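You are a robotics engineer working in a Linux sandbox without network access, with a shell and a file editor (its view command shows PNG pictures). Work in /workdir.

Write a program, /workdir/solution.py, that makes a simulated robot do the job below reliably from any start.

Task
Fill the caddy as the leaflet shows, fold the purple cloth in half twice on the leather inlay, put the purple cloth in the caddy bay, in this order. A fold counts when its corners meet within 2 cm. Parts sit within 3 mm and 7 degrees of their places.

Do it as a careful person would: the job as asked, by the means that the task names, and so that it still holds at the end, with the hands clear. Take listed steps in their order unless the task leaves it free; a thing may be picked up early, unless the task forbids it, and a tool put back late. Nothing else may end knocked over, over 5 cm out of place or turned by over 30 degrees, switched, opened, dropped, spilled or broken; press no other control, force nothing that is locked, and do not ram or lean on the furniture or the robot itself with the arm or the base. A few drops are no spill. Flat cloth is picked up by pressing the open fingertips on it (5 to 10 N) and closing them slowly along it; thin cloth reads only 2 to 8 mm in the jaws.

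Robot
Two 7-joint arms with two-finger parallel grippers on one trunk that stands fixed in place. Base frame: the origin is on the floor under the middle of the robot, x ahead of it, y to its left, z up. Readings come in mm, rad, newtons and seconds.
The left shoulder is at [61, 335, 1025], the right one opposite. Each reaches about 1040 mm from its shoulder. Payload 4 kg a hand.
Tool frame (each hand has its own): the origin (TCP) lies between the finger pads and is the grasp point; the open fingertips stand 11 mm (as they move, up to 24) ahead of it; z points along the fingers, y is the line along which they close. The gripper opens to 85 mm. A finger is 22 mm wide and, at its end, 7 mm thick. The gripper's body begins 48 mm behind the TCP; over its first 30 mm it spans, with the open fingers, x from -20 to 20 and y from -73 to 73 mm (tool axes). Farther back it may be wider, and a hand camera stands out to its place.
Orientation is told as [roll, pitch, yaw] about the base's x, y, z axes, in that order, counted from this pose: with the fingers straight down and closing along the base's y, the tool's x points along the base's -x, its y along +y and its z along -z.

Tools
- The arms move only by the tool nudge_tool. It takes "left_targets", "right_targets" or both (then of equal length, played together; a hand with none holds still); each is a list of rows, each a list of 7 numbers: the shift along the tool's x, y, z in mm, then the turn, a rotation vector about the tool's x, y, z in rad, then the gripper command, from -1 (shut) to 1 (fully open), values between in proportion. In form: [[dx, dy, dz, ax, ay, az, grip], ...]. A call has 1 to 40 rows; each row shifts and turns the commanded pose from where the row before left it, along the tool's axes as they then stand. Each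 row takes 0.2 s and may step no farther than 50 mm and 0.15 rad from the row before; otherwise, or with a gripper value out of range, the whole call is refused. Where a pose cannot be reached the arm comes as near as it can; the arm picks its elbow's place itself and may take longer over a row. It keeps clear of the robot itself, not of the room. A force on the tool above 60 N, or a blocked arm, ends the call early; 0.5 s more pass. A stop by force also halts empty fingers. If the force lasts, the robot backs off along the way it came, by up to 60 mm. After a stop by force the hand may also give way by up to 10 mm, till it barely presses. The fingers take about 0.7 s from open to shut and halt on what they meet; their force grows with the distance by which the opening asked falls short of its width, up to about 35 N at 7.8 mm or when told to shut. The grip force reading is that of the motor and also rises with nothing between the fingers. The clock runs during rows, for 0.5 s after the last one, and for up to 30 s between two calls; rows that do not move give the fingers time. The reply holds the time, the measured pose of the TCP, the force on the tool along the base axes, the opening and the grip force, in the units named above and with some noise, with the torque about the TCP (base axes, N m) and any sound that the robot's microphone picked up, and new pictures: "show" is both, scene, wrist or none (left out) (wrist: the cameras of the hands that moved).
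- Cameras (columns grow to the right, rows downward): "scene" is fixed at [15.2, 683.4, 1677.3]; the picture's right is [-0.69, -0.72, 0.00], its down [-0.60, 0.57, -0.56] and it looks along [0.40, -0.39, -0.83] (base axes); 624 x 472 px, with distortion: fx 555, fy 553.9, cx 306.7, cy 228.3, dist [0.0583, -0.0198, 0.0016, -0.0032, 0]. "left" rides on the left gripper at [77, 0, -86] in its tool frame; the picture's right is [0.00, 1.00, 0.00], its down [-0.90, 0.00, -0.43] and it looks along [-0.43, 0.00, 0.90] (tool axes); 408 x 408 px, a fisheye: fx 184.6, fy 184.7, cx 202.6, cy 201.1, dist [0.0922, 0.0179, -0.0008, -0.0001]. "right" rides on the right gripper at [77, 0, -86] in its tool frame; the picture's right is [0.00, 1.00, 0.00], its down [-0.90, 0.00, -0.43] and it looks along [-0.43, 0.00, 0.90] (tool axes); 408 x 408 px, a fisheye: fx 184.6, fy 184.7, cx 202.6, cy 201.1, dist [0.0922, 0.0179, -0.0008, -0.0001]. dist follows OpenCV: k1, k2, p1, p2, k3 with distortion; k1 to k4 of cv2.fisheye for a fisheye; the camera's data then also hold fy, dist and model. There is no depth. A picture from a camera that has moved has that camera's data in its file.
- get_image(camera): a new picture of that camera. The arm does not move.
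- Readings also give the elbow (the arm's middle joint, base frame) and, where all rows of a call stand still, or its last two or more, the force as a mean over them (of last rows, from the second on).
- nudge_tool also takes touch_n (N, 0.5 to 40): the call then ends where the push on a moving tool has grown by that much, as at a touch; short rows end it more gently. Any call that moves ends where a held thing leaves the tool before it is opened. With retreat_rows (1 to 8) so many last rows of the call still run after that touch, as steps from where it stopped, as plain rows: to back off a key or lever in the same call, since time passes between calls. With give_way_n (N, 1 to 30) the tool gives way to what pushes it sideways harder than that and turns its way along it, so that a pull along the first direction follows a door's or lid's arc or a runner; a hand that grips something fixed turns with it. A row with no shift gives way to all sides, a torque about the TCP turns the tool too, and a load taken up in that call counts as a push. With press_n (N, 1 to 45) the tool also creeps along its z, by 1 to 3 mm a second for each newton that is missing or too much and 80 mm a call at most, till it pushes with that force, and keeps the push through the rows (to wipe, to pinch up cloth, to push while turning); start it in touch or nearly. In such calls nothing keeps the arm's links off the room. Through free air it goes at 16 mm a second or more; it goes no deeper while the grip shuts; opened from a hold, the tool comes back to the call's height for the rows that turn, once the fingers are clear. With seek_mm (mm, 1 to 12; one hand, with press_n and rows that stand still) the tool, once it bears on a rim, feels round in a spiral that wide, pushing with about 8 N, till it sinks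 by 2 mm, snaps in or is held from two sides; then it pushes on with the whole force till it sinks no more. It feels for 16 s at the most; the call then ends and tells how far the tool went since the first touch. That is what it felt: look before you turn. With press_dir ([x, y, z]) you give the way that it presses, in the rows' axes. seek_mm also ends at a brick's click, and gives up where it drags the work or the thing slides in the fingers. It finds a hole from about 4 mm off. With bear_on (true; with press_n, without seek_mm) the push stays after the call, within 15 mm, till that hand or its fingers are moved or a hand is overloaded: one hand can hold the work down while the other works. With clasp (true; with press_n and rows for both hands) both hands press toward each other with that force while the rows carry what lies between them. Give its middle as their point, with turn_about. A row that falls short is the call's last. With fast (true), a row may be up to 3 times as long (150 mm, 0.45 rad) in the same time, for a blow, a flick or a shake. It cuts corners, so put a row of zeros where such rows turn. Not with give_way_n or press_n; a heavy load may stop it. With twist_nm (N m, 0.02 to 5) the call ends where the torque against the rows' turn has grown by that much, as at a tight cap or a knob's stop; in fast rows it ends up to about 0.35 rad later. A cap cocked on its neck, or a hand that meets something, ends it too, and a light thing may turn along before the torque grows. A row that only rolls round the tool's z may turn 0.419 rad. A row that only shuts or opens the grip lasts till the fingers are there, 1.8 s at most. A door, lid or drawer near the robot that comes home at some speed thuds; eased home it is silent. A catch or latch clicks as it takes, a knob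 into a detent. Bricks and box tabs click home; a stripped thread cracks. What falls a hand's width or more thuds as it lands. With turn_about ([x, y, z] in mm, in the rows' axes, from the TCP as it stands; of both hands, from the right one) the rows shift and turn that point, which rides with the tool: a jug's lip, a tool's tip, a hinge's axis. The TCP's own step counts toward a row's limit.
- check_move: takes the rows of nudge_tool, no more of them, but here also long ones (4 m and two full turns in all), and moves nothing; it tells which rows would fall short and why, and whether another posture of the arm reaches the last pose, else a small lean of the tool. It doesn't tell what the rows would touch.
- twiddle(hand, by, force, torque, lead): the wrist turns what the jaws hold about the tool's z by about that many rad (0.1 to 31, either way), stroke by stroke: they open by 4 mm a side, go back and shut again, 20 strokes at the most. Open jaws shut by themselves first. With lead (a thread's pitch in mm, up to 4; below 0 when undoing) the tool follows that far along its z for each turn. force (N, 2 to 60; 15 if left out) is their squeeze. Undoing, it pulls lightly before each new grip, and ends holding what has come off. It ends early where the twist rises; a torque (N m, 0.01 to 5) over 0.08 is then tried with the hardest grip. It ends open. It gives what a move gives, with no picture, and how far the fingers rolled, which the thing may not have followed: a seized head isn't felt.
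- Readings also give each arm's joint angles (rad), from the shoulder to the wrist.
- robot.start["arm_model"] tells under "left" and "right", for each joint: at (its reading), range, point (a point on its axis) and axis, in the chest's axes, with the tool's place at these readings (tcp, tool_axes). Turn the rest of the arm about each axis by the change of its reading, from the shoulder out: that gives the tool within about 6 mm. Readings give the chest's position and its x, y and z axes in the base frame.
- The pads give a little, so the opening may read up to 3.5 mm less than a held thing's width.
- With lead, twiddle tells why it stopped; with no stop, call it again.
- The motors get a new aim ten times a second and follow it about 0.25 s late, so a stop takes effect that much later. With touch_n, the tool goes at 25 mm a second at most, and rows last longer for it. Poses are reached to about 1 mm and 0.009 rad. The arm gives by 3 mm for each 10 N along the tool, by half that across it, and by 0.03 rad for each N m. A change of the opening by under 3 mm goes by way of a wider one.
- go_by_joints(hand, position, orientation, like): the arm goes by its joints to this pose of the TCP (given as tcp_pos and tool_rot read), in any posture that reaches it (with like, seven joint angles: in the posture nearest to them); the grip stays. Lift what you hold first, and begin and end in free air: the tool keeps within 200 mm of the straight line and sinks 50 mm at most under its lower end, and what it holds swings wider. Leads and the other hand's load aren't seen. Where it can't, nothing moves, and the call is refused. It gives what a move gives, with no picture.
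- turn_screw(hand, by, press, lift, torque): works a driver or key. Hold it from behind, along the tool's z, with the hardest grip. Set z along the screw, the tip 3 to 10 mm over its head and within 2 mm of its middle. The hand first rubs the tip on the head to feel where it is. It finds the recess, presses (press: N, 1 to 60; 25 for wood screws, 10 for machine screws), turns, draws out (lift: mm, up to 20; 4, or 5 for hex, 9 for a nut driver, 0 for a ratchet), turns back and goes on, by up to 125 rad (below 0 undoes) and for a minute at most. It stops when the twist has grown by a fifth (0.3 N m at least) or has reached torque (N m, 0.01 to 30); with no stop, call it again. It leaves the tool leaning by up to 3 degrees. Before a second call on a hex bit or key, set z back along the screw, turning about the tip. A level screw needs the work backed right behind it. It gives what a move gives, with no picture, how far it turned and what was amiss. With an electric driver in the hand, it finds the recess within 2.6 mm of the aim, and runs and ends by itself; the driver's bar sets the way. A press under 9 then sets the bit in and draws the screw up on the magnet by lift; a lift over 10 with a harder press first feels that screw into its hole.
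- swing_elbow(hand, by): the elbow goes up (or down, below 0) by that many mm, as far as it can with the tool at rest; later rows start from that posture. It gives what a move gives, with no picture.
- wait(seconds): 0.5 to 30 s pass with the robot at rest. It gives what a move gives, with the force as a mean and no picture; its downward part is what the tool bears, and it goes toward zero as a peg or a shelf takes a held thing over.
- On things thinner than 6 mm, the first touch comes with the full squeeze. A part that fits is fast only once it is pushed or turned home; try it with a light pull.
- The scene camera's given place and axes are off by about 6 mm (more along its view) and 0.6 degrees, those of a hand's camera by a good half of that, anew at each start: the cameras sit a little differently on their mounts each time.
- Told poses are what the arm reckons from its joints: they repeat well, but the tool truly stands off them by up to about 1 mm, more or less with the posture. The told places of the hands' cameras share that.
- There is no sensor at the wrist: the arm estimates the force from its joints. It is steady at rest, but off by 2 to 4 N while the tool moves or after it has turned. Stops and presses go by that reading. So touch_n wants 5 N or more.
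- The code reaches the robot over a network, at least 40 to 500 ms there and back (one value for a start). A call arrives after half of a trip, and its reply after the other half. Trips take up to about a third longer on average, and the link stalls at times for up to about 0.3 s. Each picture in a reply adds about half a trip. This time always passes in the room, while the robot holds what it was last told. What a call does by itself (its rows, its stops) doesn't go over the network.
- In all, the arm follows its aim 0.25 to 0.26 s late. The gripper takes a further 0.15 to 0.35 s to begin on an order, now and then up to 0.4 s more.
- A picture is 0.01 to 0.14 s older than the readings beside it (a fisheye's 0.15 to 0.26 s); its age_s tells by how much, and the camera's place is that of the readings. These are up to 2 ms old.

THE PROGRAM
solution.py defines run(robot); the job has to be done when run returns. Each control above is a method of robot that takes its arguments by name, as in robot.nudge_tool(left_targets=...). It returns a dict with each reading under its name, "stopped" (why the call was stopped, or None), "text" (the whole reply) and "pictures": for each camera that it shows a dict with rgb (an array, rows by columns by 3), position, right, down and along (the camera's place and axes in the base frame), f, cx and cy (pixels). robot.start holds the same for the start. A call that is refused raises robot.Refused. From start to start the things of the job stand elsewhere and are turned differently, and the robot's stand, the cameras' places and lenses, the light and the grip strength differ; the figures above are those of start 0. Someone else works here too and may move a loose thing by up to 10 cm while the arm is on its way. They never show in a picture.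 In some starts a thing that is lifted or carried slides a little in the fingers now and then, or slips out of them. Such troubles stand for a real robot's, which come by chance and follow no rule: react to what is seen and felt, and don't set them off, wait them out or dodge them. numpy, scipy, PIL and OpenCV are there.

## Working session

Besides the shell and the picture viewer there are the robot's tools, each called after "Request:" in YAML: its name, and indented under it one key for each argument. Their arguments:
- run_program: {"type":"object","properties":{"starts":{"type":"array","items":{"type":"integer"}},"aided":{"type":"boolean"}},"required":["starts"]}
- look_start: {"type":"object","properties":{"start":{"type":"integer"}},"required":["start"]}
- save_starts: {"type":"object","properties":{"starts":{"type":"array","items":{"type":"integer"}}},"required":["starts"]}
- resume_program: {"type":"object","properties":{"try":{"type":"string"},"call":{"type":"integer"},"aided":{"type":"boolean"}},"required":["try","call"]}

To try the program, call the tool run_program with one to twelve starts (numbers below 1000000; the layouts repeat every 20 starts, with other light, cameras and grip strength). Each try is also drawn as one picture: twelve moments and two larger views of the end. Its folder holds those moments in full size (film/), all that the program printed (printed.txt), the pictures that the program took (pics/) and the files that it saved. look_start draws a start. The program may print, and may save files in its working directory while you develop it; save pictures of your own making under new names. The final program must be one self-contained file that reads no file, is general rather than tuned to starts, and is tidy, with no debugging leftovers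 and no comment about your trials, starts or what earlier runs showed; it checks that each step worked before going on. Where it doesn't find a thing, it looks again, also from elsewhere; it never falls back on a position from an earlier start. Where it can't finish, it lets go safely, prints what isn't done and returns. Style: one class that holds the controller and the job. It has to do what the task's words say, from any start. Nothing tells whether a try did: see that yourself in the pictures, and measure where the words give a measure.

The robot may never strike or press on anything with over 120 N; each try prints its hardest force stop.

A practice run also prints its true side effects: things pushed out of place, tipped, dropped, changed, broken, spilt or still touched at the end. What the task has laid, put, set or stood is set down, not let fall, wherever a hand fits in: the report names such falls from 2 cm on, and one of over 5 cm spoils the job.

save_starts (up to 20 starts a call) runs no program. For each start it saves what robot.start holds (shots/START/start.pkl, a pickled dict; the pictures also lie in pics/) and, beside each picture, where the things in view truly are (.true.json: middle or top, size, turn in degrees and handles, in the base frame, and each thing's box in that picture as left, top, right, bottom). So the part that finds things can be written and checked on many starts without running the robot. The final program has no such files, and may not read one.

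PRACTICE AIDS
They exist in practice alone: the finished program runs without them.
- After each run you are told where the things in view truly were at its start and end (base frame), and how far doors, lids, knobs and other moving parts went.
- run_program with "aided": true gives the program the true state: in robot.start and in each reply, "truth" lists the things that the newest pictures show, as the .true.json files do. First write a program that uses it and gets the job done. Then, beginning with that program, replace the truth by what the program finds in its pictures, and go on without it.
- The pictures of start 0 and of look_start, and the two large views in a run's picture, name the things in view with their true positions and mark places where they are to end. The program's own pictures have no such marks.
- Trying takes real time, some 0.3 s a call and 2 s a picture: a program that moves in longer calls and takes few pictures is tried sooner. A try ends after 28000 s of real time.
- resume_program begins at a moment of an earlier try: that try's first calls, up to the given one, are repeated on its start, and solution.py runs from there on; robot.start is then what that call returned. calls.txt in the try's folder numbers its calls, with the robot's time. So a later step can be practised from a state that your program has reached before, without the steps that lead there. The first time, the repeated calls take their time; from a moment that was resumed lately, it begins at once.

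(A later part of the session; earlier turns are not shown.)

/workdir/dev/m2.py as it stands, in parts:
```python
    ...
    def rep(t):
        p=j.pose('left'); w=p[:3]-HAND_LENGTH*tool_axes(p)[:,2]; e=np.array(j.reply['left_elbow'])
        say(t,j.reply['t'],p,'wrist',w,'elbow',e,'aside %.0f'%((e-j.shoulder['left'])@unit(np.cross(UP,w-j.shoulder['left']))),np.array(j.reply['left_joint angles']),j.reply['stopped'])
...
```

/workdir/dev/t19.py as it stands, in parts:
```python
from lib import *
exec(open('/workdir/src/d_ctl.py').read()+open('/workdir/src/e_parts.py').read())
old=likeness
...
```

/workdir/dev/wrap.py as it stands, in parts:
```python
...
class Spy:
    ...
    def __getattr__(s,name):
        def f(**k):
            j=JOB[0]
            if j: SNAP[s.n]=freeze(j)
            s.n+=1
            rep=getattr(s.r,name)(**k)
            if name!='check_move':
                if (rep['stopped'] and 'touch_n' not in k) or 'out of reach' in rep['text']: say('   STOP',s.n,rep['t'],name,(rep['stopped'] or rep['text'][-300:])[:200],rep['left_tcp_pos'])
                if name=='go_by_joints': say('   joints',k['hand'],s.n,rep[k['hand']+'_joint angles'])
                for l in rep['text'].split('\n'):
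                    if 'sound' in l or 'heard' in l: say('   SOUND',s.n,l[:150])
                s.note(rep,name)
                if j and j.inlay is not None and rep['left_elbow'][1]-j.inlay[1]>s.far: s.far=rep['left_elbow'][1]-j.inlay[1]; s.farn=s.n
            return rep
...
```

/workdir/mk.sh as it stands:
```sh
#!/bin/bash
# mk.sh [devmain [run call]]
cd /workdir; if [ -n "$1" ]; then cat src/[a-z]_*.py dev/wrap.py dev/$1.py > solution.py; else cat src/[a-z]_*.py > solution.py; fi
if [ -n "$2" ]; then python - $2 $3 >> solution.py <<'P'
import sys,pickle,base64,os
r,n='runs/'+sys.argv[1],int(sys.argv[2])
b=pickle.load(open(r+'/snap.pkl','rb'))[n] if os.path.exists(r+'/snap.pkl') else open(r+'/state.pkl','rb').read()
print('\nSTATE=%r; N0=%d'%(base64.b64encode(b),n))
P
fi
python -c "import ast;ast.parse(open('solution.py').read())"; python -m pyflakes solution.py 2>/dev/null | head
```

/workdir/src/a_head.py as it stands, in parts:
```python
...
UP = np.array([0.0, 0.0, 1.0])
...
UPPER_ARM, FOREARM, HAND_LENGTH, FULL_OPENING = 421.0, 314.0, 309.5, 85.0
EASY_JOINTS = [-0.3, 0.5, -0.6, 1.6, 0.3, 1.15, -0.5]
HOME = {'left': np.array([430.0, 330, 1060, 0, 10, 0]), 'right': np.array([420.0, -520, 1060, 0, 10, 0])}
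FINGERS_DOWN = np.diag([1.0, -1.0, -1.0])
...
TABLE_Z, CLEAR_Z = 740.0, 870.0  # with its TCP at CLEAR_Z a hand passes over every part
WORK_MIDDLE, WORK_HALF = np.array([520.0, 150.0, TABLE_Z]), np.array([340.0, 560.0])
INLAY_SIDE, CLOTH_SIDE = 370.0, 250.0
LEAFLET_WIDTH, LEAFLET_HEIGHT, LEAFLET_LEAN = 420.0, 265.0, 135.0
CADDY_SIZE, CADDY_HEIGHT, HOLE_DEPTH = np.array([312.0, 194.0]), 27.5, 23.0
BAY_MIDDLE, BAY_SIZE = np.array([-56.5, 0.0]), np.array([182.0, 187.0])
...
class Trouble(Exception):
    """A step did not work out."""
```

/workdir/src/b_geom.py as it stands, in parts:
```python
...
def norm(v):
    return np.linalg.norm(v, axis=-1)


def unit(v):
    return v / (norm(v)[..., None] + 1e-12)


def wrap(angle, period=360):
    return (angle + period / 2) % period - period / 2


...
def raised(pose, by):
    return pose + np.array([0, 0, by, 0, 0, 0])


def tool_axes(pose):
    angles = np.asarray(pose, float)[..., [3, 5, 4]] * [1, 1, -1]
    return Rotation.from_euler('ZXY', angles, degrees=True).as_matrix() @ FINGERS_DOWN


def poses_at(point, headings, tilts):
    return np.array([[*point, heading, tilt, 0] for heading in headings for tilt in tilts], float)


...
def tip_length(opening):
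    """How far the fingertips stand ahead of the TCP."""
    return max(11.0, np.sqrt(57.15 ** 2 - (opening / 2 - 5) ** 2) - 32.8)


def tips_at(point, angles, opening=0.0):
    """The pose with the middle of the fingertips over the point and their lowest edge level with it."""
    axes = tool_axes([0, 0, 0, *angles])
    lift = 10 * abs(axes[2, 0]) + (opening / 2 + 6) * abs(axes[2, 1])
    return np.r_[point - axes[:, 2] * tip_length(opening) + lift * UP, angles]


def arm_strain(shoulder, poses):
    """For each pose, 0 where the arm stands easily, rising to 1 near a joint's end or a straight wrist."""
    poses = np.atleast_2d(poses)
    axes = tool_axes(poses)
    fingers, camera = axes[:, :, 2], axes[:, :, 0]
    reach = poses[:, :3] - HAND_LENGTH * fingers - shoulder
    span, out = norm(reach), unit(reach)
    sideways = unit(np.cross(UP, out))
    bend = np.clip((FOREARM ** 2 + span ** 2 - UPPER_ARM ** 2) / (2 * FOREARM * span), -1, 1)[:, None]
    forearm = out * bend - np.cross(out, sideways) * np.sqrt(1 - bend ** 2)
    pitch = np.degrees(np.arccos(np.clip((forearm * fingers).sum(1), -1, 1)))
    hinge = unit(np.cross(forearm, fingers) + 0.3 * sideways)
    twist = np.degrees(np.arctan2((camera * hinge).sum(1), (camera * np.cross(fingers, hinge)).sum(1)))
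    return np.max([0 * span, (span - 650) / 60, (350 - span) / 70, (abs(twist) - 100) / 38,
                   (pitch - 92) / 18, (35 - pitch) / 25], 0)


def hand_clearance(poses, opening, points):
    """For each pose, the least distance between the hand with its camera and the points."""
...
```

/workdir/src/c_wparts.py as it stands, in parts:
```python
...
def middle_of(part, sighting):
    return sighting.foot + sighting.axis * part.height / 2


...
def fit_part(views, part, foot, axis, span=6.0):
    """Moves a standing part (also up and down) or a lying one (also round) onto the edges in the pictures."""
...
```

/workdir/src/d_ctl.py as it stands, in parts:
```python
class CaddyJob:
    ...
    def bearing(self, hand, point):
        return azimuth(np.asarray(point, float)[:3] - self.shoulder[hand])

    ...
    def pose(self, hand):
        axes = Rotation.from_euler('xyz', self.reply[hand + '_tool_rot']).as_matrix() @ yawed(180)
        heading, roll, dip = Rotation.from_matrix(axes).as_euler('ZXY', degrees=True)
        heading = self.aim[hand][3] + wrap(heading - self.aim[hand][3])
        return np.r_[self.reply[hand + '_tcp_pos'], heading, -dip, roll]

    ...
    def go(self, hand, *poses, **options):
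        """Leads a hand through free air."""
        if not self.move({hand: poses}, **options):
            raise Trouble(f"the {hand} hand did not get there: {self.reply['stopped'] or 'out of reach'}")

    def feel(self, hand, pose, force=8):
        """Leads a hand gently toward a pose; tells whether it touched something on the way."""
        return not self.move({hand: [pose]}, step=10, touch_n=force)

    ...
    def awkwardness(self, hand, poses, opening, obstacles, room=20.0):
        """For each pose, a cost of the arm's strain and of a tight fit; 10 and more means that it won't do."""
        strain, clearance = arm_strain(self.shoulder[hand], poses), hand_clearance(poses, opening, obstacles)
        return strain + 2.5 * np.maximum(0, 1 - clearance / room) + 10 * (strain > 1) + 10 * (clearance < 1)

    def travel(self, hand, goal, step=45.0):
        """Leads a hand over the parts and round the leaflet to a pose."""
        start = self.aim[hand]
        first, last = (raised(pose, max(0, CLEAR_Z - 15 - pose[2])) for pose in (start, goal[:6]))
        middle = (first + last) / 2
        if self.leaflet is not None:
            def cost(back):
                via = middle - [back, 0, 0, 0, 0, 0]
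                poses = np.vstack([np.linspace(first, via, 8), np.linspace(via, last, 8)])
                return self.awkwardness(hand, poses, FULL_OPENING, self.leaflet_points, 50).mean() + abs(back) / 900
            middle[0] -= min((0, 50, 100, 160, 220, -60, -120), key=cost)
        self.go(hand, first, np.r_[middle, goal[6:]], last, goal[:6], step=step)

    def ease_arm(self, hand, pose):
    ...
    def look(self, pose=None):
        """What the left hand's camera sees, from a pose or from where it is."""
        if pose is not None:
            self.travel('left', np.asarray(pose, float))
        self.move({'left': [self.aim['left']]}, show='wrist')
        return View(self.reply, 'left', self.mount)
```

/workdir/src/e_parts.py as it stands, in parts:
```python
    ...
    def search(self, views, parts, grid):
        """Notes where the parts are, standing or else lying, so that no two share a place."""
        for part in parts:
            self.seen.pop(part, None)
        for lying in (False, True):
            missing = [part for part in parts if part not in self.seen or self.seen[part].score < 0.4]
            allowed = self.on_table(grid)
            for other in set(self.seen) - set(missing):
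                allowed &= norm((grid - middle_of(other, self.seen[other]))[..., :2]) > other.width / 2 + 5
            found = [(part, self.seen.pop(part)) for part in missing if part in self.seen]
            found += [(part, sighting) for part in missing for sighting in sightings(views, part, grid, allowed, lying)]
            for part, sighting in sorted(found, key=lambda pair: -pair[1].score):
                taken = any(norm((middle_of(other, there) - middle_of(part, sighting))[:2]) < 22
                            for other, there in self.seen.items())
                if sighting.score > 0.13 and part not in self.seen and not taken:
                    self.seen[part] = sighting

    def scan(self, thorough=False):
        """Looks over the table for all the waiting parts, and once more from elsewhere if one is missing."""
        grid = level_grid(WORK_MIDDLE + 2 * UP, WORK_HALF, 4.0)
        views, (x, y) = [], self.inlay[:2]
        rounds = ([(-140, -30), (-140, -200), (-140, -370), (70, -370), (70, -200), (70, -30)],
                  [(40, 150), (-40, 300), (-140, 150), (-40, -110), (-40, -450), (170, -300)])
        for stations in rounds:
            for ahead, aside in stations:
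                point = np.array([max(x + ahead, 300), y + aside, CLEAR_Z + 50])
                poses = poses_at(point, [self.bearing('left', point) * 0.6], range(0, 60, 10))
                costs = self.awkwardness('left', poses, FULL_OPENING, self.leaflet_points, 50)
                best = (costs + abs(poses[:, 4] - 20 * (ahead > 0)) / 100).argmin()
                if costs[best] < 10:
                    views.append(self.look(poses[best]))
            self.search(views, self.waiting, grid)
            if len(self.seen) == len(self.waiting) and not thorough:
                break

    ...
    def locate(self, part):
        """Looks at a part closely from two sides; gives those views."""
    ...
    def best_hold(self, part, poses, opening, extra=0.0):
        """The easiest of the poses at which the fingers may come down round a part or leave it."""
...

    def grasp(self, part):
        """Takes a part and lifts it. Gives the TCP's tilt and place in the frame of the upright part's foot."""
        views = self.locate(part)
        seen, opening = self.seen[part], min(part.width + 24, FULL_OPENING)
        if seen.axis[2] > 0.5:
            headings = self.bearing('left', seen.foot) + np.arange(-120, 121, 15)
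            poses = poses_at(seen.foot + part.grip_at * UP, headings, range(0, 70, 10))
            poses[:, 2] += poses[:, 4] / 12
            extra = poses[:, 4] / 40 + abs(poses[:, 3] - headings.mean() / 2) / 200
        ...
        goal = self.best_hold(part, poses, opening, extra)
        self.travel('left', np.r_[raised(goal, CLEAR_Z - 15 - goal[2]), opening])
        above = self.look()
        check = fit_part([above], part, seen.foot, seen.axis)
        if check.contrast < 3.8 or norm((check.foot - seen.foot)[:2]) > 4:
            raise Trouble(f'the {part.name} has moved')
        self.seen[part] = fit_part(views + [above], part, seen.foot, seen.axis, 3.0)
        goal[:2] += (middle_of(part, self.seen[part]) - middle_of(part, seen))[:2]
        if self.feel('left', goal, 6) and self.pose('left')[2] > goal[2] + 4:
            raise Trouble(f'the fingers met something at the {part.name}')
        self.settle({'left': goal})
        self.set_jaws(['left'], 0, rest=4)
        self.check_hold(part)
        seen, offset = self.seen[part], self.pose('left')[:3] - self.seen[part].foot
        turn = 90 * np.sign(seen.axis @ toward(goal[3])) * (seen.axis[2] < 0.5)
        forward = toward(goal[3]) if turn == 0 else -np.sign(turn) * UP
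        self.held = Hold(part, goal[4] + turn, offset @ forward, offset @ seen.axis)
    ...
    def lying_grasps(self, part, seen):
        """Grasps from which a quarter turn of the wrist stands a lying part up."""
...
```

```bash
cd /workdir; ls -lt dev | head -40; cat dev/shape.py; for f in e12 e13 e14; do echo "--- $f"; cat dev/$f.py; done
```

```text
total 232
-rw-r--r-- 1 agent agent  825 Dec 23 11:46 t20.py
-rw-r--r-- 1 agent agent  905 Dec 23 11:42 m2.py
-rw-r--r-- 1 agent agent 4697 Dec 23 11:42 wrap.py
-rw-r--r-- 1 agent agent 2541 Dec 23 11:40 t19.py
-rw-r--r-- 1 agent agent 1515 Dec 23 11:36 t18.py
-rw-r--r-- 1 agent agent 1347 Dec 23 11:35 t17.py
-rw-r--r-- 1 agent agent 1354 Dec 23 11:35 t16.py
-rw-r--r-- 1 agent agent 1274 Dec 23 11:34 t15.py
-rw-r--r-- 1 agent agent 1522 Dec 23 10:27 t14.py
-rw-r--r-- 1 agent agent  894 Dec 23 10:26 t13.py
-rw-r--r-- 1 agent agent  166 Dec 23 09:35 m1.py
-rw-r--r-- 1 agent agent 1677 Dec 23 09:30 t12.py
-rw-r--r-- 1 agent agent  625 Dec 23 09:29 t11.py
-rw-r--r-- 1 agent agent  883 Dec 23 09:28 t8.py
-rw-r--r-- 1 agent agent  631 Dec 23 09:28 t10.py
-rw-r--r-- 1 agent agent  791 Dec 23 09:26 t9.py
-rw-r--r-- 1 agent agent 2553 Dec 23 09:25 t5.py
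-rw-r--r-- 1 agent agent  952 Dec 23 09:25 t6.py
-rw-r--r-- 1 agent agent 1219 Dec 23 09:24 t7.py
-rw-r--r-- 1 agent agent  599 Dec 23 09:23 slides.py
-rw-r--r-- 1 agent agent  428 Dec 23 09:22 t4.py
-rw-r--r-- 1 agent agent  455 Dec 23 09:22 lib.py
-rw-r--r-- 1 agent agent 5208 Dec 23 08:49 h1.py
-rw-r--r-- 1 agent agent 1752 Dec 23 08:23 e23.py
-rw-r--r-- 1 agent agent 2023 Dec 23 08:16 e22.py
-rw-r--r-- 1 agent agent 2009 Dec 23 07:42 e21.py
-rw-r--r-- 1 agent agent 1405 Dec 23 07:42 cl.py
-rw-r--r-- 1 agent agent 1166 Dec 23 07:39 e20.py
-rw-r--r-- 1 agent agent 1221 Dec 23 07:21 e19.py
-rw-r--r-- 1 agent agent 1653 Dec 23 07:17 e18.py
-rw-r--r-- 1 agent agent 1762 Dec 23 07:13 e17.py
-rw-r--r-- 1 agent agent 1723 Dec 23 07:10 e16.py
-rw-r--r-- 1 agent agent 1144 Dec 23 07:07 e15.py
-rw-r--r-- 1 agent agent  875 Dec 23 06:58 e14.py
-rw-r--r-- 1 agent agent 1567 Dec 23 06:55 e13.py
-rw-r--r-- 1 agent agent 1090 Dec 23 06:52 e12.py
-rw-r--r-- 1 agent agent 1005 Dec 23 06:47 e11.py
-rw-r--r-- 1 agent agent 1513 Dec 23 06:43 e10.py
-rw-r--r-- 1 agent agent  977 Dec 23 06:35 e9.py
import numpy as np, cv2
def unit(v): return v / np.linalg.norm(v, axis=-1, keepdims=True)
def first_hit(bands, eye, d):
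    """bands: array z0,z1,r in the part's frame. returns band index (-1: none) and distance"""
    z0, z1, r = (bands[:, i, None] for i in range(3))
    a = d[:, 0] ** 2 + d[:, 1] ** 2 + 1e-12; b = d[:, :2] @ eye[:2]
    disc = b * b - a * (eye[:2] @ eye[:2] - r * r); root = np.sqrt(np.maximum(disc, 0))
    dz = np.where(abs(d[:, 2]) < 1e-9, 1e-9, d[:, 2]); t0, t1 = (z0 - eye[2]) / dz, (z1 - eye[2]) / dz
    near = np.maximum((-b - root) / a, np.minimum(t0, t1)); far = np.minimum((-b + root) / a, np.maximum(t0, t1))
    near = np.where((disc > 0) & (near < far) & (near > 0), near, np.inf)
    t = near.min(0)
    return np.where(np.isfinite(t), near.argmin(0), -1), t
def outline(bands, cols, base, axis, eye, step=2.0):
    rel = eye - base; h = rel @ axis; e1 = rel - h * axis; rho = np.linalg.norm(e1); e1 = e1 / rho
    F = np.array([e1, np.cross(axis, e1), axis]); E = np.array([rho, 0, h])
    P, T = [], []
    for z0, z1, r in bands:
        a = np.linspace(0, 2 * np.pi, int(2 * np.pi * r / step), endpoint=False)
        for z in (z0, z1):
            P.append(np.c_[r * np.cos(a), r * np.sin(a), np.full(len(a), z)]); T.append(np.c_[-np.sin(a), np.cos(a), 0 * a])
        if rho > r:
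            z = np.arange(z0 + step / 2, z1, step * np.hypot(rho, h) / rho); c = r / rho
            for s in (-1, 1):
                P.append(np.c_[0 * z + r * c, 0 * z + s * r * np.sqrt(1 - c * c), z]); T.append(np.c_[0 * z, 0 * z, 0 * z + 1])
    P, T = np.vstack(P), np.vstack(T)
    N = unit(np.cross(P - E, T) + 1e-9)
    _, t = first_hit(bands, E, unit(P - E))
    lab = np.append(cols, -1)
    A = lab[first_hit(bands, E, unit(P + 0.4 * N - E))[0]]; B = lab[first_hit(bands, E, unit(P - 0.4 * N - E))[0]]
    keep = (A != B) & (t > np.linalg.norm(P - E, axis=1) - 1.0)
    return base + P[keep] @ F, N[keep] @ F, A[keep], B[keep]
--- e12
def run(robot):
    c = Ctl(robot); W = 50
    P = np.array([430, 245.]); B = np.array([458, 570.]); Q = B + P - [476, 265]
    R = frame([1, -0.01], 0)
    c.move('left', [(at(v3(P, 800), R, W), R, G(W)), (at(v3(P, 750), R, W), R)], still=3, show='both'); c.st('over')
    pinch(c, ['left'], W, n=9, rows=12); c.st('pinch')
    c.move('left', [(at(v3(P, 790), R), R)], step=15, show='both'); c.st('l1')
    c.move('left', [(at(v3(P, 900), R), R)], step=15, show='both'); c.st('l2')
    c.move('left', [(at(v3(Q + [80, 0], 900), R), R)], step=25, show='both', still=3); c.st('l3')
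    c.move('left', [(at(v3(Q + [80, 0], 860), R), R), (at(v3(Q + [60, 0], 820), R), R)], step=15, show='both'); c.st('d1')
    c.move('left', [(at(v3(Q + [30, 0], 780), R), R), (at(v3(Q, 753), R), R)], step=10, show='both'); c.st('d2')
    c.play({'left': [(None, None, -1)] * 3 + [(None, None, G(x)) for x in np.linspace(6, W, 10)] + [(None, None, G(W))] * 2}, press_n=5, show='both'); c.st('open')
    c.move('left', [(c.cmd['left'][0] + [0, 0, 100], None)], step=20, show='both'); c.st('end')
    c.dump()
--- e13
def run(robot):
    c = Ctl(robot); W = 56
    K = np.array([419, 205.]); d = unit(np.array([1, 0.95])); B = np.array([458, 570.])
    A = K + d * 42          # inner face of the anchoring finger
    R0_ = frame([d[1], -d[0]], 0)
    R = turn([d[1], -d[0], 0], 4) @ R0_
    say('y', R[:, 1], 'z', R[:, 2] * 100)
    P = A - d * W / 2
    c.move('left', [(at(v3(P, 800), R, W), R, G(W)), (at(v3(P, 745), R, W), R)], still=3, show='both'); c.st('over')
    p0 = c.cmd['left'][0]
    ws = np.linspace(W - 3.1, 3, 14)
    c.play({'left': [(None, None, G(W))] * 8 + [(None, None, G(ws[0])), (None, None, G(ws[1]))] + [(p0 + v3(d) * (W - ws[max(i - 2, 0)]) / 2, None, G(w)) for i, w in enumerate(ws) if i > 1] + [(p0 + v3(d) * (W - ws[-2]) / 2, None, -1), (p0 + v3(d) * (W - ws[-1]) / 2, None, -1), (None, None, -1)]}, press_n=9, show='both'); c.st('pinch')
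    P = A
    c.move('left', [(at(v3(P, 790), R), R)], step=15, show='both'); c.st('l1')
    c.move('left', [(at(v3(P + d * 40, 930), R), R)], step=15, show='both'); c.st('l2')
    Q = B - d * 50
    c.move('left', [(at(v3(Q + d * 110, 930), R), R)], step=25, show='both', still=3); c.st('l3')
    c.move('left', [(at(v3(Q + d * 110, 885), R), R), (at(v3(Q + d * 75, 840), R), R)], step=15, show='both'); c.st('d1')
    c.move('left', [(at(v3(Q + d * 30, 785), R), R), (at(v3(Q, 755), R), R)], step=10, show='both'); c.st('d2')
    c.move('left', [(None, None, G(40))], still=4, show='both'); c.st('open')
    c.move('left', [(c.cmd['left'][0] + [0, 0, 100], None)], step=20, show='both'); c.st('end')
    c.dump()
--- e14
def run(robot):
    c = Ctl(robot)
    for k, (P, W, n, cam) in enumerate([((470, 266), 80, 9, (1, 0)), ((440, 266), 80, 9, (1, 0)), ((472, 240), 80, 9, (0.3, -1)), ((470, 266), 60, 18, (1, 0)), ((470, 266), 60, 5, (1, 0))]):
        P = np.array(P, float); R = frame(cam if k != 2 else (0, -1), 0)
        c.move('left', [(at(v3(P, 800), R, W), R, G(W)), (at(v3(P, 748), R, W), R)], still=3)
        pinch(c, ['left'], W, n=n, rows=int(W / 3.7)); c.st('pinch%d' % k)
        c.move('left', [(at(v3(P, 830), R), R)], step=15, show='wrist'); c.st('l%d' % k)
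        c.move('left', [(at(v3(P, 752), R), R)], step=10)
        c.play({'left': [(None, None, -1)] * 3 + [(None, None, G(x)) for x in np.linspace(8, W, 14)] + [(None, None, G(W))] * 2}, press_n=5)
        c.move('left', [(c.cmd['left'][0] + [0, 0, 60], None)], step=20, show='wrist'); c.st('end%d' % k)
    c.dump()
```

```bash
cd /workdir; for f in e8 e9 e20 e22; do echo "--- $f"; cat dev/$f.py; done; for r in 020 021 022 023 024 025; do echo == $r; cat runs/${r}_start0/notes.txt 2>/dev/null | cut -c1-220 | head -24 || true; done
```

```text
--- e8
def run(robot):
    c = Ctl(robot)
    C = np.array([[379, 362], [370, 113], [622, 102], [630, 351]], float)
    u = unit(C[0] + C[1] - C[2] - C[3]); e = unit(C[3] - C[2]); out = {'left': e, 'right': -e}; m = C.mean(0)
    W = 44; IN_E = 10
    R = {'left': frame(e, 0), 'right': frame(-e, 0)}
    P = {h: m + out[h] * (125 - IN_E) for h in H2}
    c.play({'left': [([550, 400, 900], R['left'])], 'right': [([500, -100, 950], R['right'])]})
    c.play({h: [(at(v3(P[h], 800), R[h], W), R[h], G(W)), (at(v3(P[h], 743), R[h], W), R[h])] for h in H2}, still=3); c.st('over', H2)
    pinch(c, H2, W, n=9, rows=12); c.st('pinch', H2)
    def go(tag, pts, step=15):
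        c.play({h: [(at(v3(P[h] - u * s + e * (30 if s else 0), 741 + z), R[h]), R[h]) for s, z in pts] for h in H2}, step=step, show='wrist'); c.st(tag, H2)
    go('l2', [(0, 100), (-40, 125), (-110, 122), (-110, 122), (-100, 115)])
    go('d1', [(-50, 92), (-10, 65)]); go('d2', [(25, 32), (50, 12), (60, 5)])
    c.play({h: [(None, None, G(30))] for h in H2}, still=3, show='wrist'); c.st('open', H2)
    go('sweep', [(65, 10), (100, 12)], 8)
    c.play({h: [(c.cmd[h][0] + [0, 0, 50], None)] for h in H2}, step=15, show='wrist'); c.st('back', H2)
    c.play({'left': [([500, 330, 900], None), ([440, 260, 900], tool(-179, 10), 1)], 'right': [([480, 50, 900], None), ([380, -150, 950], tool(90))]}, show='both'); c.st('end', H2)
    c.dump()
--- e9
def run(robot):
    c = Ctl(robot); h = 'left'
    def trial(tag, s, inset, W, n, rows=12, along=True, tilt=0):
        C = np.array(c.T['purple cloth']['own_corners'])[:, :2]
        e = unit(C[0] + C[3] - C[1] - C[2]); u = np.array([e[1], -e[0]]); m = (C[2] + C[3]) / 2 + u * inset + e * s
        R = frame(-u if along else e, tilt)
        c.move(h, [(at(v3(m, 800), R, W), R, G(W)), (at(v3(m, 745), R, W), R)], still=2)
        pinch(c, [h], W, n=n, rows=rows); c.st(tag + 'p')
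        p = c.cmd[h][0]
        c.move(h, [(p + [0, 0, 20], None)], step=10, show='wrist'); c.st(tag + 'l')
        c.move(h, [(p + [0, 0, 2], None)], step=10)
        c.move(h, [(None, None, G(x)) for x in np.linspace(5, W, 10)], press_n=5)
        c.move(h, [(p + [0, 0, 40], None)], show='wrist'); c.st(tag + 'o')
    trial('a', 0, 8, 44, 9)
    trial('b', 0, 8, 60, 18, 20)
    trial('c', 0, 0, 44, 9)
    trial('d', 0, 8, 44, 30, 20)
    trial('e', 0, 10, 50, 9, along=False)
    c.dump()
--- e20
def run(robot):
    c = Ctl(robot); W = 64; A0 = -25
    c.move('right', [([330, 50, 900], None), ([380, -150, 950], tool(270))])
    fr = lambda a: frame([0, -1], a)
    P = np.array([452., 110.5 + 17])
    c.move('left', [(at(v3(P, 850), fr(A0), W), fr(A0), G(W)), (at(v3(P, 744), fr(A0), W), fr(A0))], still=3, show='wrist'); c.st('over')
    c.play({'left': [(None, None, G(W))] * 6 + [(None, None, G(x)) for x in np.linspace(W - 3.1, 0, 17)] + [(None, None, -1)] * 3}, press_n=9, press_dir=[float(x) for x in fr(A0).T @ [0, 0, -1]], show='wrist'); c.st('pinch')
    def go(tag, pts, step=12):
        c.move('left', [(at(v3([P[0], y], 741 + z), fr(a)), fr(a)) for y, z, a in pts], step=step, show='wrist'); c.st(tag)
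    go('l1', [(135, 30, -20), (170, 70, -5), (235, 85, 20)])
    go('d1', [(290, 65, 45), (325, 30, 60)]); go('d2', [(338, 10, 62)])
    c.move('left', [(None, None, G(40))], still=3, show='wrist'); c.st('open')
    p, Q = c.cmd['left']
    c.move('left', [(p + [0, 25, 12], None), (p + [0, 50, 70], None)], step=12, show='wrist'); c.st('back')
    c.move('left', [([450, 260, 860], tool(-179, 10), 1)], show='wrist'); c.st('end')
    c.dump()
--- e22
def run(robot):
    c = Ctl(robot); W = 64
    ux = np.array([1., 0]); LEAN = 10
    R = {'left': frame(ux, -LEAN), 'right': frame(-ux, -LEAN)}
    P = {'right': np.array([413., 235]), 'left': np.array([500., 235])}
    c.play({h: [(at(v3(P[h], 820), R[h], W), R[h], G(W)), (at(v3(P[h], 744), R[h], W), R[h])] for h in H2}, still=3)
    wide_pinch(c, H2, W, n=12); c.st('pinch', H2)
    P = {h: (c.pose(h)[0] + R[h][:, 2] * tip(0))[:2] + ux * (1.5 if h == 'right' else -1.5) for h in H2}
    def go(tag, pts, step=15, still=0):
        pts = [tuple(p) + (0,) for p in pts]
        c.play({h: [(at(v3([P[h][0], p[0]], 741 + p[1]), turn([1, 0, 0], p[2]) @ R[h]), turn([1, 0, 0], p[2]) @ R[h]) for p in pts] for h in H2}, step=step, show='wrist' if tag else None, still=still)
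        if tag:
            C = corners(c); p, Q = c.pose('right'); T = p + Q[:, 2] * tip(0)
            say(tag, (C - T).round().astype(int).tolist(), 'len', np.linalg.norm(C - T, axis=1), 'spread %.0f' % spread(C), c.last['right_grip_width'], c.last['left_grip_width'], 'reach' in c.last['text'], c.last['left_contact_force'][2], c.last['right_contact_force'][2]); c.log.append((tag, c.last))
    go('hang', [(235, 135)], still=3)
    def lay(tag, y0, d, pts, step=15):
        go('', [(y0, 135, pts[0][2])], still=3)
        go(tag, [(y0 + d * p[0], p[1], -d * p[2]) for p in pts], step)
        go('', [(y0 + d * (pts[-1][0] - 40), 100, 20)])
    base = [(0, 122), (20, 108), (70, 90), (115, 63), (145, 32), (170, 13), (185, 5)]
    mk = lambda rolls, end=5: [(s, max(z, end), a) for (s, z), a in zip(base, rolls)]
    lay('r0', 300, -1, mk([0] * 7))
    lay('r35', 300, -1, mk([10, 15, 25, 35, 35, 35, 35]))
    lay('r50', 300, -1, mk([10, 20, 35, 50, 50, 50, 50]))
    lay('r50early', 300, -1, mk([50] * 7))
    lay('r60', 300, -1, mk([20, 30, 45, 60, 60, 60, 60], 12))
    lay('r35h', 300, -1, mk([10, 15, 25, 35, 35, 35, 35], 14))
    lay('r50b', 300, -1, mk([10, 20, 35, 50, 50, 50, 50]))
    go('hang', [(235, 135)], still=3)
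    c.dump()
== 020
pinch 183.7 [502.5, 347.1, 765.0] F [-1.1, 0.2, 7.7] w 1.9 10.1 [494.1, 117.8, 765.5] F [-2.5, -2.2, 9.1] w 1.9 13.8  
       [[396, 363, 741], [387, 113, 741], [602, 103, 741], [609, 352, 742]] 756.0 0.89 
l2 189.8 [349.1, 349.1, 880.0] F [-2.1, 0.6, -0.5] w 1.9 10.5 [348.9, 121.0, 878.7] F [-2.8, -2.8, 3.2] w 1.9 14.3  
       [[354, 362, 745], [346, 113, 744], [348, 112, 744], [357, 359, 751]] 869.0 0.12 
d2 194.0 [509.4, 349.5, 769.6] F [-2.2, 1.7, -0.6] w 1.9 9.7 [509.3, 121.0, 769.6] F [-2.7, -2.5, 3.9] w 1.9 14.0  
       [[398, 362, 742], [400, 112, 742], [402, 110, 741], [406, 359, 741]] 760.0 0.51 
back 198.7 [509.4, 349.6, 870.0] F [-3.2, 1.3, -1.4] w 30.0 0.0 [509.4, 120.9, 869.9] F [-3.1, -2.3, 2.1] w 30.0 0.0  
       [[398, 361, 742], [399, 111, 741], [402, 110, 741], [406, 359, 741]] 754.0 0.54 
end 210.3 [560.1, 200.4, 879.5] F [-0.9, 1.3, -0.4] w 43.9 0.0 [379.0, 140.3, 878.7] F [2.2, -0.3, -0.5] w 43.9 0.2  
       [[398, 361, 742], [399, 111, 741], [402, 110, 741], [406, 359, 741]] 754.0 0.54 
== 021
over 213.0 [511.9, 142.6, 767.7] F [-0.6, 0.5, -0.1] w 43.9 0.0 [407.2, 143.0, 767.1] F [0.8, -1.1, -0.3] w 43.9 0.0  
       [[398, 361, 742], [400, 111, 742], [402, 110, 741], [406, 359, 741]] 750.0 0.54 
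pinch 223.5 [512.1, 141.6, 766.3] F [-1.2, 0.2, 8.3] w 2.4 6.4 [409.7, 144.6, 766.9] F [1.8, -2.0, 9.8] w 1.9 18.0  
       [[405, 346, 742], [403, 133, 740], [405, 131, 740], [416, 345, 741]] 758.0 0.47 
l1 226.6 [509.2, 214.4, 816.7] F [-1.5, 0.9, 0.5] w 1.9 5.4 [409.5, 214.6, 814.2] F [0.6, -1.1, -1.0] w 1.9 17.0  
       [[405, 348, 742], [406, 205, 777], [457, 135, 741], [416, 347, 741]] 807.0 0.39 
d1 228.8 [511.1, 268.2, 788.2] F [-1.5, 0.7, 0.6] w 1.9 5.5 [411.7, 271.1, 788.7] F [1.1, -2.1, -0.8] w 1.9 17.1  
       [[406, 350, 742], [408, 262, 752], [459, 176, 741], [416, 347, 741]] 780.0 0.33 
d2 230.3 [510.9, 279.0, 772.7] F [-1.2, 1.6, -0.6] w 1.9 5.1 [411.3, 282.4, 774.3] F [1.8, -1.8, -0.2] w 1.9 16.6  
       [[406, 351, 742], [407, 269, 743], [461, 187, 745], [416, 348, 741]] 776.0 0.31 
open 232.5 [511.0, 279.0, 772.9] F [-1.5, 2.0, -0.5] w 19.9 0.1 [411.2, 282.2, 774.1] F [1.4, -0.5, -0.7] w 19.9 0.0  
       [[406, 351, 742], [407, 265, 745], [458, 186, 743], [416, 348, 741]] 775.0 0.31 
back 235.1 [511.3, 284.5, 843.9] F [-1.7, 0.5, -0.6] w 19.9 0.2 [411.4, 287.3, 843.9] F [1.7, -1.0, -1.0] w 19.9 0.0  
       [[406, 351, 742], [405, 272, 749], [457, 186, 744], [416, 348, 741]] 775.0 0.31 
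end 241.5 [450.8, 261.2, 859.7] F [-0.6, 1.4, -0.1] w 85.2 0.0  
       [[406, 351, 742], [405, 272, 749], [457, 186, 744], [416, 348, 741]] 775.0 0.31 
== 022
over 218.8 [452.0, 120.3, 764.7] F [-2.7, 1.2, 1.0] w 64.0 0.0  
       [[398, 361, 742], [399, 111, 741], [402, 110, 741], [406, 359, 741]] 754.0 0.54 
pinch 232.9 [452.2, 119.4, 768.0] F [-4.3, 1.1, 8.8] w 6.0 9.4  
       [[402, 353, 742], [430, 113, 741], [433, 111, 740], [410, 350, 741]] 767.0 0.46 
l1 236.9 [451.2, 244.4, 847.1] F [-1.4, 2.3, 1.0] w 2.4 34.6  
       [[402, 353, 742], [442, 209, 817], [450, 204, 819], [410, 350, 741]] 841.0 0.34 
d1 240.0 [451.8, 346.1, 791.9] F [-1.8, 3.3, -0.2] w 2.4 35.2  
       [[400, 353, 742], [440, 300, 792], [450, 297, 797], [409, 350, 741]] 805.0 0.24 
d2 241.6 [452.2, 360.1, 771.0] F [-1.0, 2.7, 0.9] w 2.4 34.5  
       [[399, 351, 742], [437, 319, 775], [450, 311, 777], [407, 349, 741]] 798.0 0.24 
open 243.7 [451.7, 359.6, 771.1] F [-1.5, 2.4, -0.9] w 40.4 0.2  
       [[398, 349, 742], [416, 327, 768], [434, 323, 779], [406, 347, 741]] 793.0 0.24 
back 246.4 [452.4, 409.3, 841.7] F [-3.1, 3.4, -1.0] w 40.4 0.1  
       [[398, 349, 742], [409, 347, 743], [422, 354, 758], [406, 347, 741]] 794.0 0.25 
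end 250.4 [449.8, 259.8, 860.3] F [-1.7, 1.8, -0.2] w 85.2 0.1  
       [[398, 349, 742], [409, 347, 743], [422, 354, 758], [406, 347, 741]] 794.0 0.25 
== 023
pinch 223.4 [509.0, 234.4, 766.4] F [-2.3, 1.2, 9.1] w 2.4 4.9 [412.0, 237.3, 767.0] F [2.0, -1.5, 10.0] w 3.1 34.6  
       [[407, 348, 742], [408, 131, 742], [412, 133, 741], [414, 345, 741]] 765.0 0.45 
hang [[0, 13, -117], [11, -20, -113], [8, -10, -118], [-10, 10, -118]] len [117.7 115.3 118.7 118.8] spread 37 3.1 1.9 False
std- [[-9, 110, -7], [9, 82, -7], [18, 98, -7], [-15, 107, -7]] len [110.6  82.8  99.9 108.2] spread 35 3.1 1.9 False
std+ [[-13, -85, -7], [-10, -109, -7], [-7, -107, -7], [-3, -105, -7]] len [ 86.2 109.7 107.4 105.3] spread 24 3.1 2.4 False
fast- [[-5, 110, -6], [13, 84, -8], [15, 101, -7], [-14, 107, -7]] len [110.3  85.4 102.4 108.1] spread 35 3.1 1.9 False
roll- [[-2, 110, -4], [6, 96, -7], [6, 107, -6], [-13, 108, -7]] len [110.1  96.5 107.4 109. ] spread 22 3.1 1.9 False
shallow- [[-5, 110, -5], [8, 91, -8], [9, 104, -7], [-15, 107, -7]] len [110.2  91.7 104.7 108.2] spread 28 3.6 1.9 False
low- [[-6, 109, -5], [-3, 84, -7], [6, 103, -7], [-13, 106, -7]] len [109.3  84.3 103.4 107. ] spread 25 3.1 1.9 False
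mid- [[-2, 108, -5], [4, 84, -8], [-1, 100, -7], [-13, 105, -7]] len [108.1  84.5 100.2 106. ] spread 27 3.1 1.9 False
hang [[7, 13, -110], [4, -1, -104], [-4, 4, -111], [-8, 7, -111]] len [111.  104.1 111.1 111.5] spread 16 3.1 1.9 False
== 024
pinch 224.2 [504.2, 234.3, 766.5] F [-1.3, 0.9, 11.0] w 3.1 6.5 [413.4, 237.7, 767.3] F [2.1, -1.5, 12.6] w 10.3 32.7  
       [[407, 337, 742], [398, 143, 742], [401, 142, 741], [413, 334, 741]] 769.0 0.4 
hang [[-11, 18, -96], [17, -19, -102], [11, -17, -112], [-4, 12, -95]] len [ 98.  104.8 113.4  95.5] spread 47 10.3 3.1 False 0.3 -1.8
r0 [[-17, 97, -8], [-2, 81, -8], [8, 110, -7], [-9, 94, -8]] len [ 99.2  81.8 110.9  95.2] spread 31 10.3 4.0 False 5.6 -0.8
r35 [[-18, 97, -9], [1, 98, -11], [2, 113, -9], [-9, 95, -11]] len [ 99.1  98.7 113.4  96.1] spread 26 10.3 3.1 False 1.6 -2.1
r50 [[-20, 95, -11], [3, 101, -12], [12, 121, -12], [3, 108, -11]] len [ 97.8 102.  122.4 108.8] spread 41 10.3 3.1 False 1.2 -2.3
r50early [[-18, 96, -12], [-3, 95, -12], [36, 130, -11], [17, 115, -12]] len [ 98.1  95.5 134.9 116.5] spread 64 10.3 3.1 False 0.6 -2.2
r60 [[-17, 92, -20], [-5, 91, -20], [40, 129, -12], [25, 117, -18]] len [ 95.7  93.4 135.8 121.2] spread 68 10.0 2.9 False 1.8 -3.8
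r35h [[-19, 92, -21], [-5, 84, -21], [51, 128, -13], [30, 118, -20]] len [ 96.7  87.1 138.8 123.7] spread 79 10.3 2.9 False 0.1 -1.9
r50b [[-17, 97, -13], [-9, 92, -13], [59, 138, -7], [38, 125, -13]] len [ 99.1  93.1 150.1 131.2] spread 87 10.3 2.9 False 0.4 -2.2
hang [[-12, 12, -99], [-1, -20, -100], [59, -2, -137], [44, 3, -128]] len [100.5 102.2 149.4 135.6] spread 82 10.3 2.9 False 0.2 -0.4
== 025
0 W52 n9 10/95 +0 pinch w 3.1 2.4 off 1.2 -0.2 along [ 100  -99 -100   98] across [-19 -22 -22 -14]
                       lift w 2.9 1.9 off 0.0 0.1 along [ 93 -92 -94  94] across [-20 -15 -14 -16]
                       flat [[399, 367], [418, 122], [421, 121], [404, 362]]
1 W52 n9 10/95 +0 pinch w 2.4 2.4 off 3.0 0.7 along [100 -96 -98  94] across [-13 -15 -18 -11]
                       lift w 2.4 2.4 off 1.1 0.3 along [ 99 -96 -99  93] across [ 0 -3 -3  1]
                       flat [[433, 389], [402, 148], [403, 132], [430, 374]]
2 W44 n9 10/95 +0 pinch w 3.1 3.6 off 4.2 0.4 along [ 102  -95 -111   85] across [-12 -24 -19 -11]
                       lift w 3.1 3.6 off 1.2 0.9 along [  95  -86 -101   79] across [-11 -20 -20  -9]
                       flat [[433, 385], [384, 168], [388, 147], [430, 363]]
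3 W58 n9 10/95 +0 pinch w 2.9 2.9 off 1.8 0.8 along [102 -72 -91  77] across [ -8 -25 -18  -9]
                       lift w 2.9 2.9 off 0.8 0.2 along [ 92 -59 -84  66] across [ -9 -25 -15 -10]
                       flat [[434, 385], [383, 174], [393, 142], [430, 357]]
4 W52 n6 10/95 +0 pinch w 9.6 2.4 off 1.0 -0.2 along [ 107  -65 -106   87] across [  5 -31 -14  -2]
                       lift w 9.6 2.4 off 0.4 -0.6 along [102 -55 -94  85] across [ 11 -32 -16   5]
                       flat [[445, 373], [373, 172], [386, 143], [438, 354]]
5 W52 n9 10/85 +0 pinch w 4.0 3.1 off 1.7 -0.7 along [ 106  -68 -105   84] across [-15 -31  -6 -17]
                       lift w 3.1 2.9 off 0.9 -0.3 along [ 98 -52 -89  79] across [-15 -31  -8 -14]
                       flat [[438, 373], [375, 172], [394, 137], [436, 352]]
6 W52 n9 18/95 +0 pinch w 2.9 10.8 off 1.1 -1.5 along [ 108  -63 -100   84] across [-23 -43 -16 -22]
                       lift w 2.9 10.3 off 0.1 -0.2 along [104 -52 -90  82] across [-22 -40 -14 -21]
                       flat [[450, 380], [378, 177], [395, 142], [445, 354]]
7 W52 n13 10/95 +0 pinch w 9.2 2.4 off 1.4 -0.3 along [ 114  -72 -105   89] across [-12 -31  -6 -13]
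                       lift w 9.2 2.4 off 0.6 -0.7 along [104 -61 -93  88] across [-14 -32  -5 -12]
                       flat [[449, 381], [383, 180], [400, 146], [448, 361]]
```

```bash
cd /workdir; python - <<'E'
def sub(p,a,b):
    s=open(p).read(); assert s.count(a)==1,(p,a,s.count(a)); open(p,'w').write(s.replace(a,b))
sub('src/a_head.py',"np.array([420.0, -520, 1060, 0, 10, 0])","np.array([400.0, -520, 1060, 0, 10, 0])")
sub('src/a_head.py',"INLAY_SIDE, CLOTH_SIDE = 370.0, 250.0\n","INLAY_SIDE, CLOTH_SIDE = 370.0, 250.0\nSIDE_ROOM = 480.0  # the left wrist goes no farther than this to the left of the inlay's middle\n")
g='src/b_geom.py'
sub(g,"""    return Rotation.from_euler('ZXY', angles, degrees=True).as_matrix() @ FINGERS_DOWN
""","""    axes = Rotation.from_euler('ZXY', angles.reshape(-1, 3), degrees=True).as_matrix() @ FINGERS_DOWN
    return axes.reshape(*angles.shape, 3)


def wrist_of(pose):
    return pose[..., :3] - HAND_LENGTH * tool_axes(pose)[..., 2]
""")
sub(g,"""    axes = tool_axes([0, 0, 0, *angles])
    lift = 10 * abs(axes[2, 0]) + (opening / 2 + 6) * abs(axes[2, 1])
    return np.r_[point - axes[:, 2] * tip_length(opening) + lift * UP, angles]
""","""    pose = np.concatenate(np.broadcast_arrays(point, angles), -1, dtype=float)
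    axes = tool_axes(pose)
    pose[..., :3] -= axes[..., 2] * tip_length(opening)
    pose[..., 2] += abs(axes[..., 2, :2]) @ [10, opening / 2 + 6]
    return pose
""")
sub(g,"reach = poses[:, :3] - HAND_LENGTH * fingers - shoulder","reach = wrist_of(poses) - shoulder")
d='src/d_ctl.py'
sub(d,"""        strain, clearance = arm_strain(self.shoulder[hand], poses), hand_clearance(poses, opening, obstacles)
""","""        strain = np.maximum(arm_strain(self.shoulder[hand], poses),
                            1 + (wrist_of(poses)[:, 1] - self.inlay[1] - SIDE_ROOM) / 60)
        clearance = hand_clearance(poses, opening, obstacles)
""")
sub(d,"""    def travel(self""","""    def lift_elbow(self, hand):
        \"\"\"Swings an elbow that stands out sideways up again, to keep it off the walls.\"\"\"
        sideways = unit(np.cross(UP, wrist_of(self.aim[hand]) - self.shoulder[hand]))
        if abs((self.reply[hand + '_elbow'] - self.shoulder[hand]) @ sideways) > 110:
            self.reply = self.robot.swing_elbow(hand=hand, by=250)

    def travel(self""")
sub(d,"""        self.go(hand, first, np.r_[middle, goal[6:]], last, goal[:6], step=step)
""","""        if first[2] > start[2] + 5:
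            self.go(hand, first, step=step)
        self.lift_elbow(hand)
        self.go(hand, np.r_[middle, goal[6:]], last, goal[:6], step=step)
""")
sub(d,"if sighting.score > 0.13 and","if sighting.score > 0.17 and")
sub(d,"""            if len(self.seen) == len(self.waiting) and not thorough:""","""            if sum(seen.score > 0.4 for seen in self.seen.values()) == len(self.waiting) and not thorough:""")
e='src/e_parts.py'
s=open(e).read(); a=s.index("    def grasp(self"); b=s.index("        if self.feel('left', goal, 6)")
s=s[:a]+'''    def grasp_pose(self, part, opening):
        seen = self.seen[part]
        if seen.axis[2] < 0.5:
            return self.best_hold(part, self.lying_grasps(part, seen), opening)
        headings = self.bearing('left', seen.foot) + np.arange(-120, 121, 15)
        poses = poses_at(seen.foot + part.grip_at * UP, headings, range(0, 70, 10))
        poses[:, 2] += poses[:, 4] / 12
        return self.best_hold(part, poses, opening, poses[:, 4] / 40 + abs(poses[:, 3] - headings.mean() / 2) / 200)

    def grasp(self, part):
        """Takes a part and lifts it, after a last look from right above it."""
        opening = min(part.width + 24, FULL_OPENING)
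        for leeway in (3.5, 8):
            views = self.locate(part)
            seen, goal = self.seen[part], self.grasp_pose(part, opening)
            self.travel('left', np.r_[raised(goal, CLEAR_Z - 15 - goal[2]), opening])
            views.append(self.look())
            check = fit_part(views[-1:], part, seen.foot, seen.axis)
            if check.score > 0.4 / leeway and norm((check.foot - seen.foot)[:2]) < leeway:
                break
        else:
            raise Trouble(f'the {part.name} has moved')
        self.seen[part] = fit_part(views, part, seen.foot, seen.axis, 3.0)
        goal[:2] += (middle_of(part, self.seen[part]) - middle_of(part, seen))[:2]
'''+s[b:]
open(e,'w').write(s)
sub('dev/wrap.py',"or 'out of reach' in rep['text']: say","or ('out of reach' in rep['text'] and name!='swing_elbow'): say")
E
./mk.sh m1
```

```text
Traceback (most recent call last):
  File "<stdin>", line 43, in <module>
  File "<stdin>", line 2, in sub
AssertionError: ('src/d_ctl.py', 'if sighting.score > 0.13 and', 0)
```

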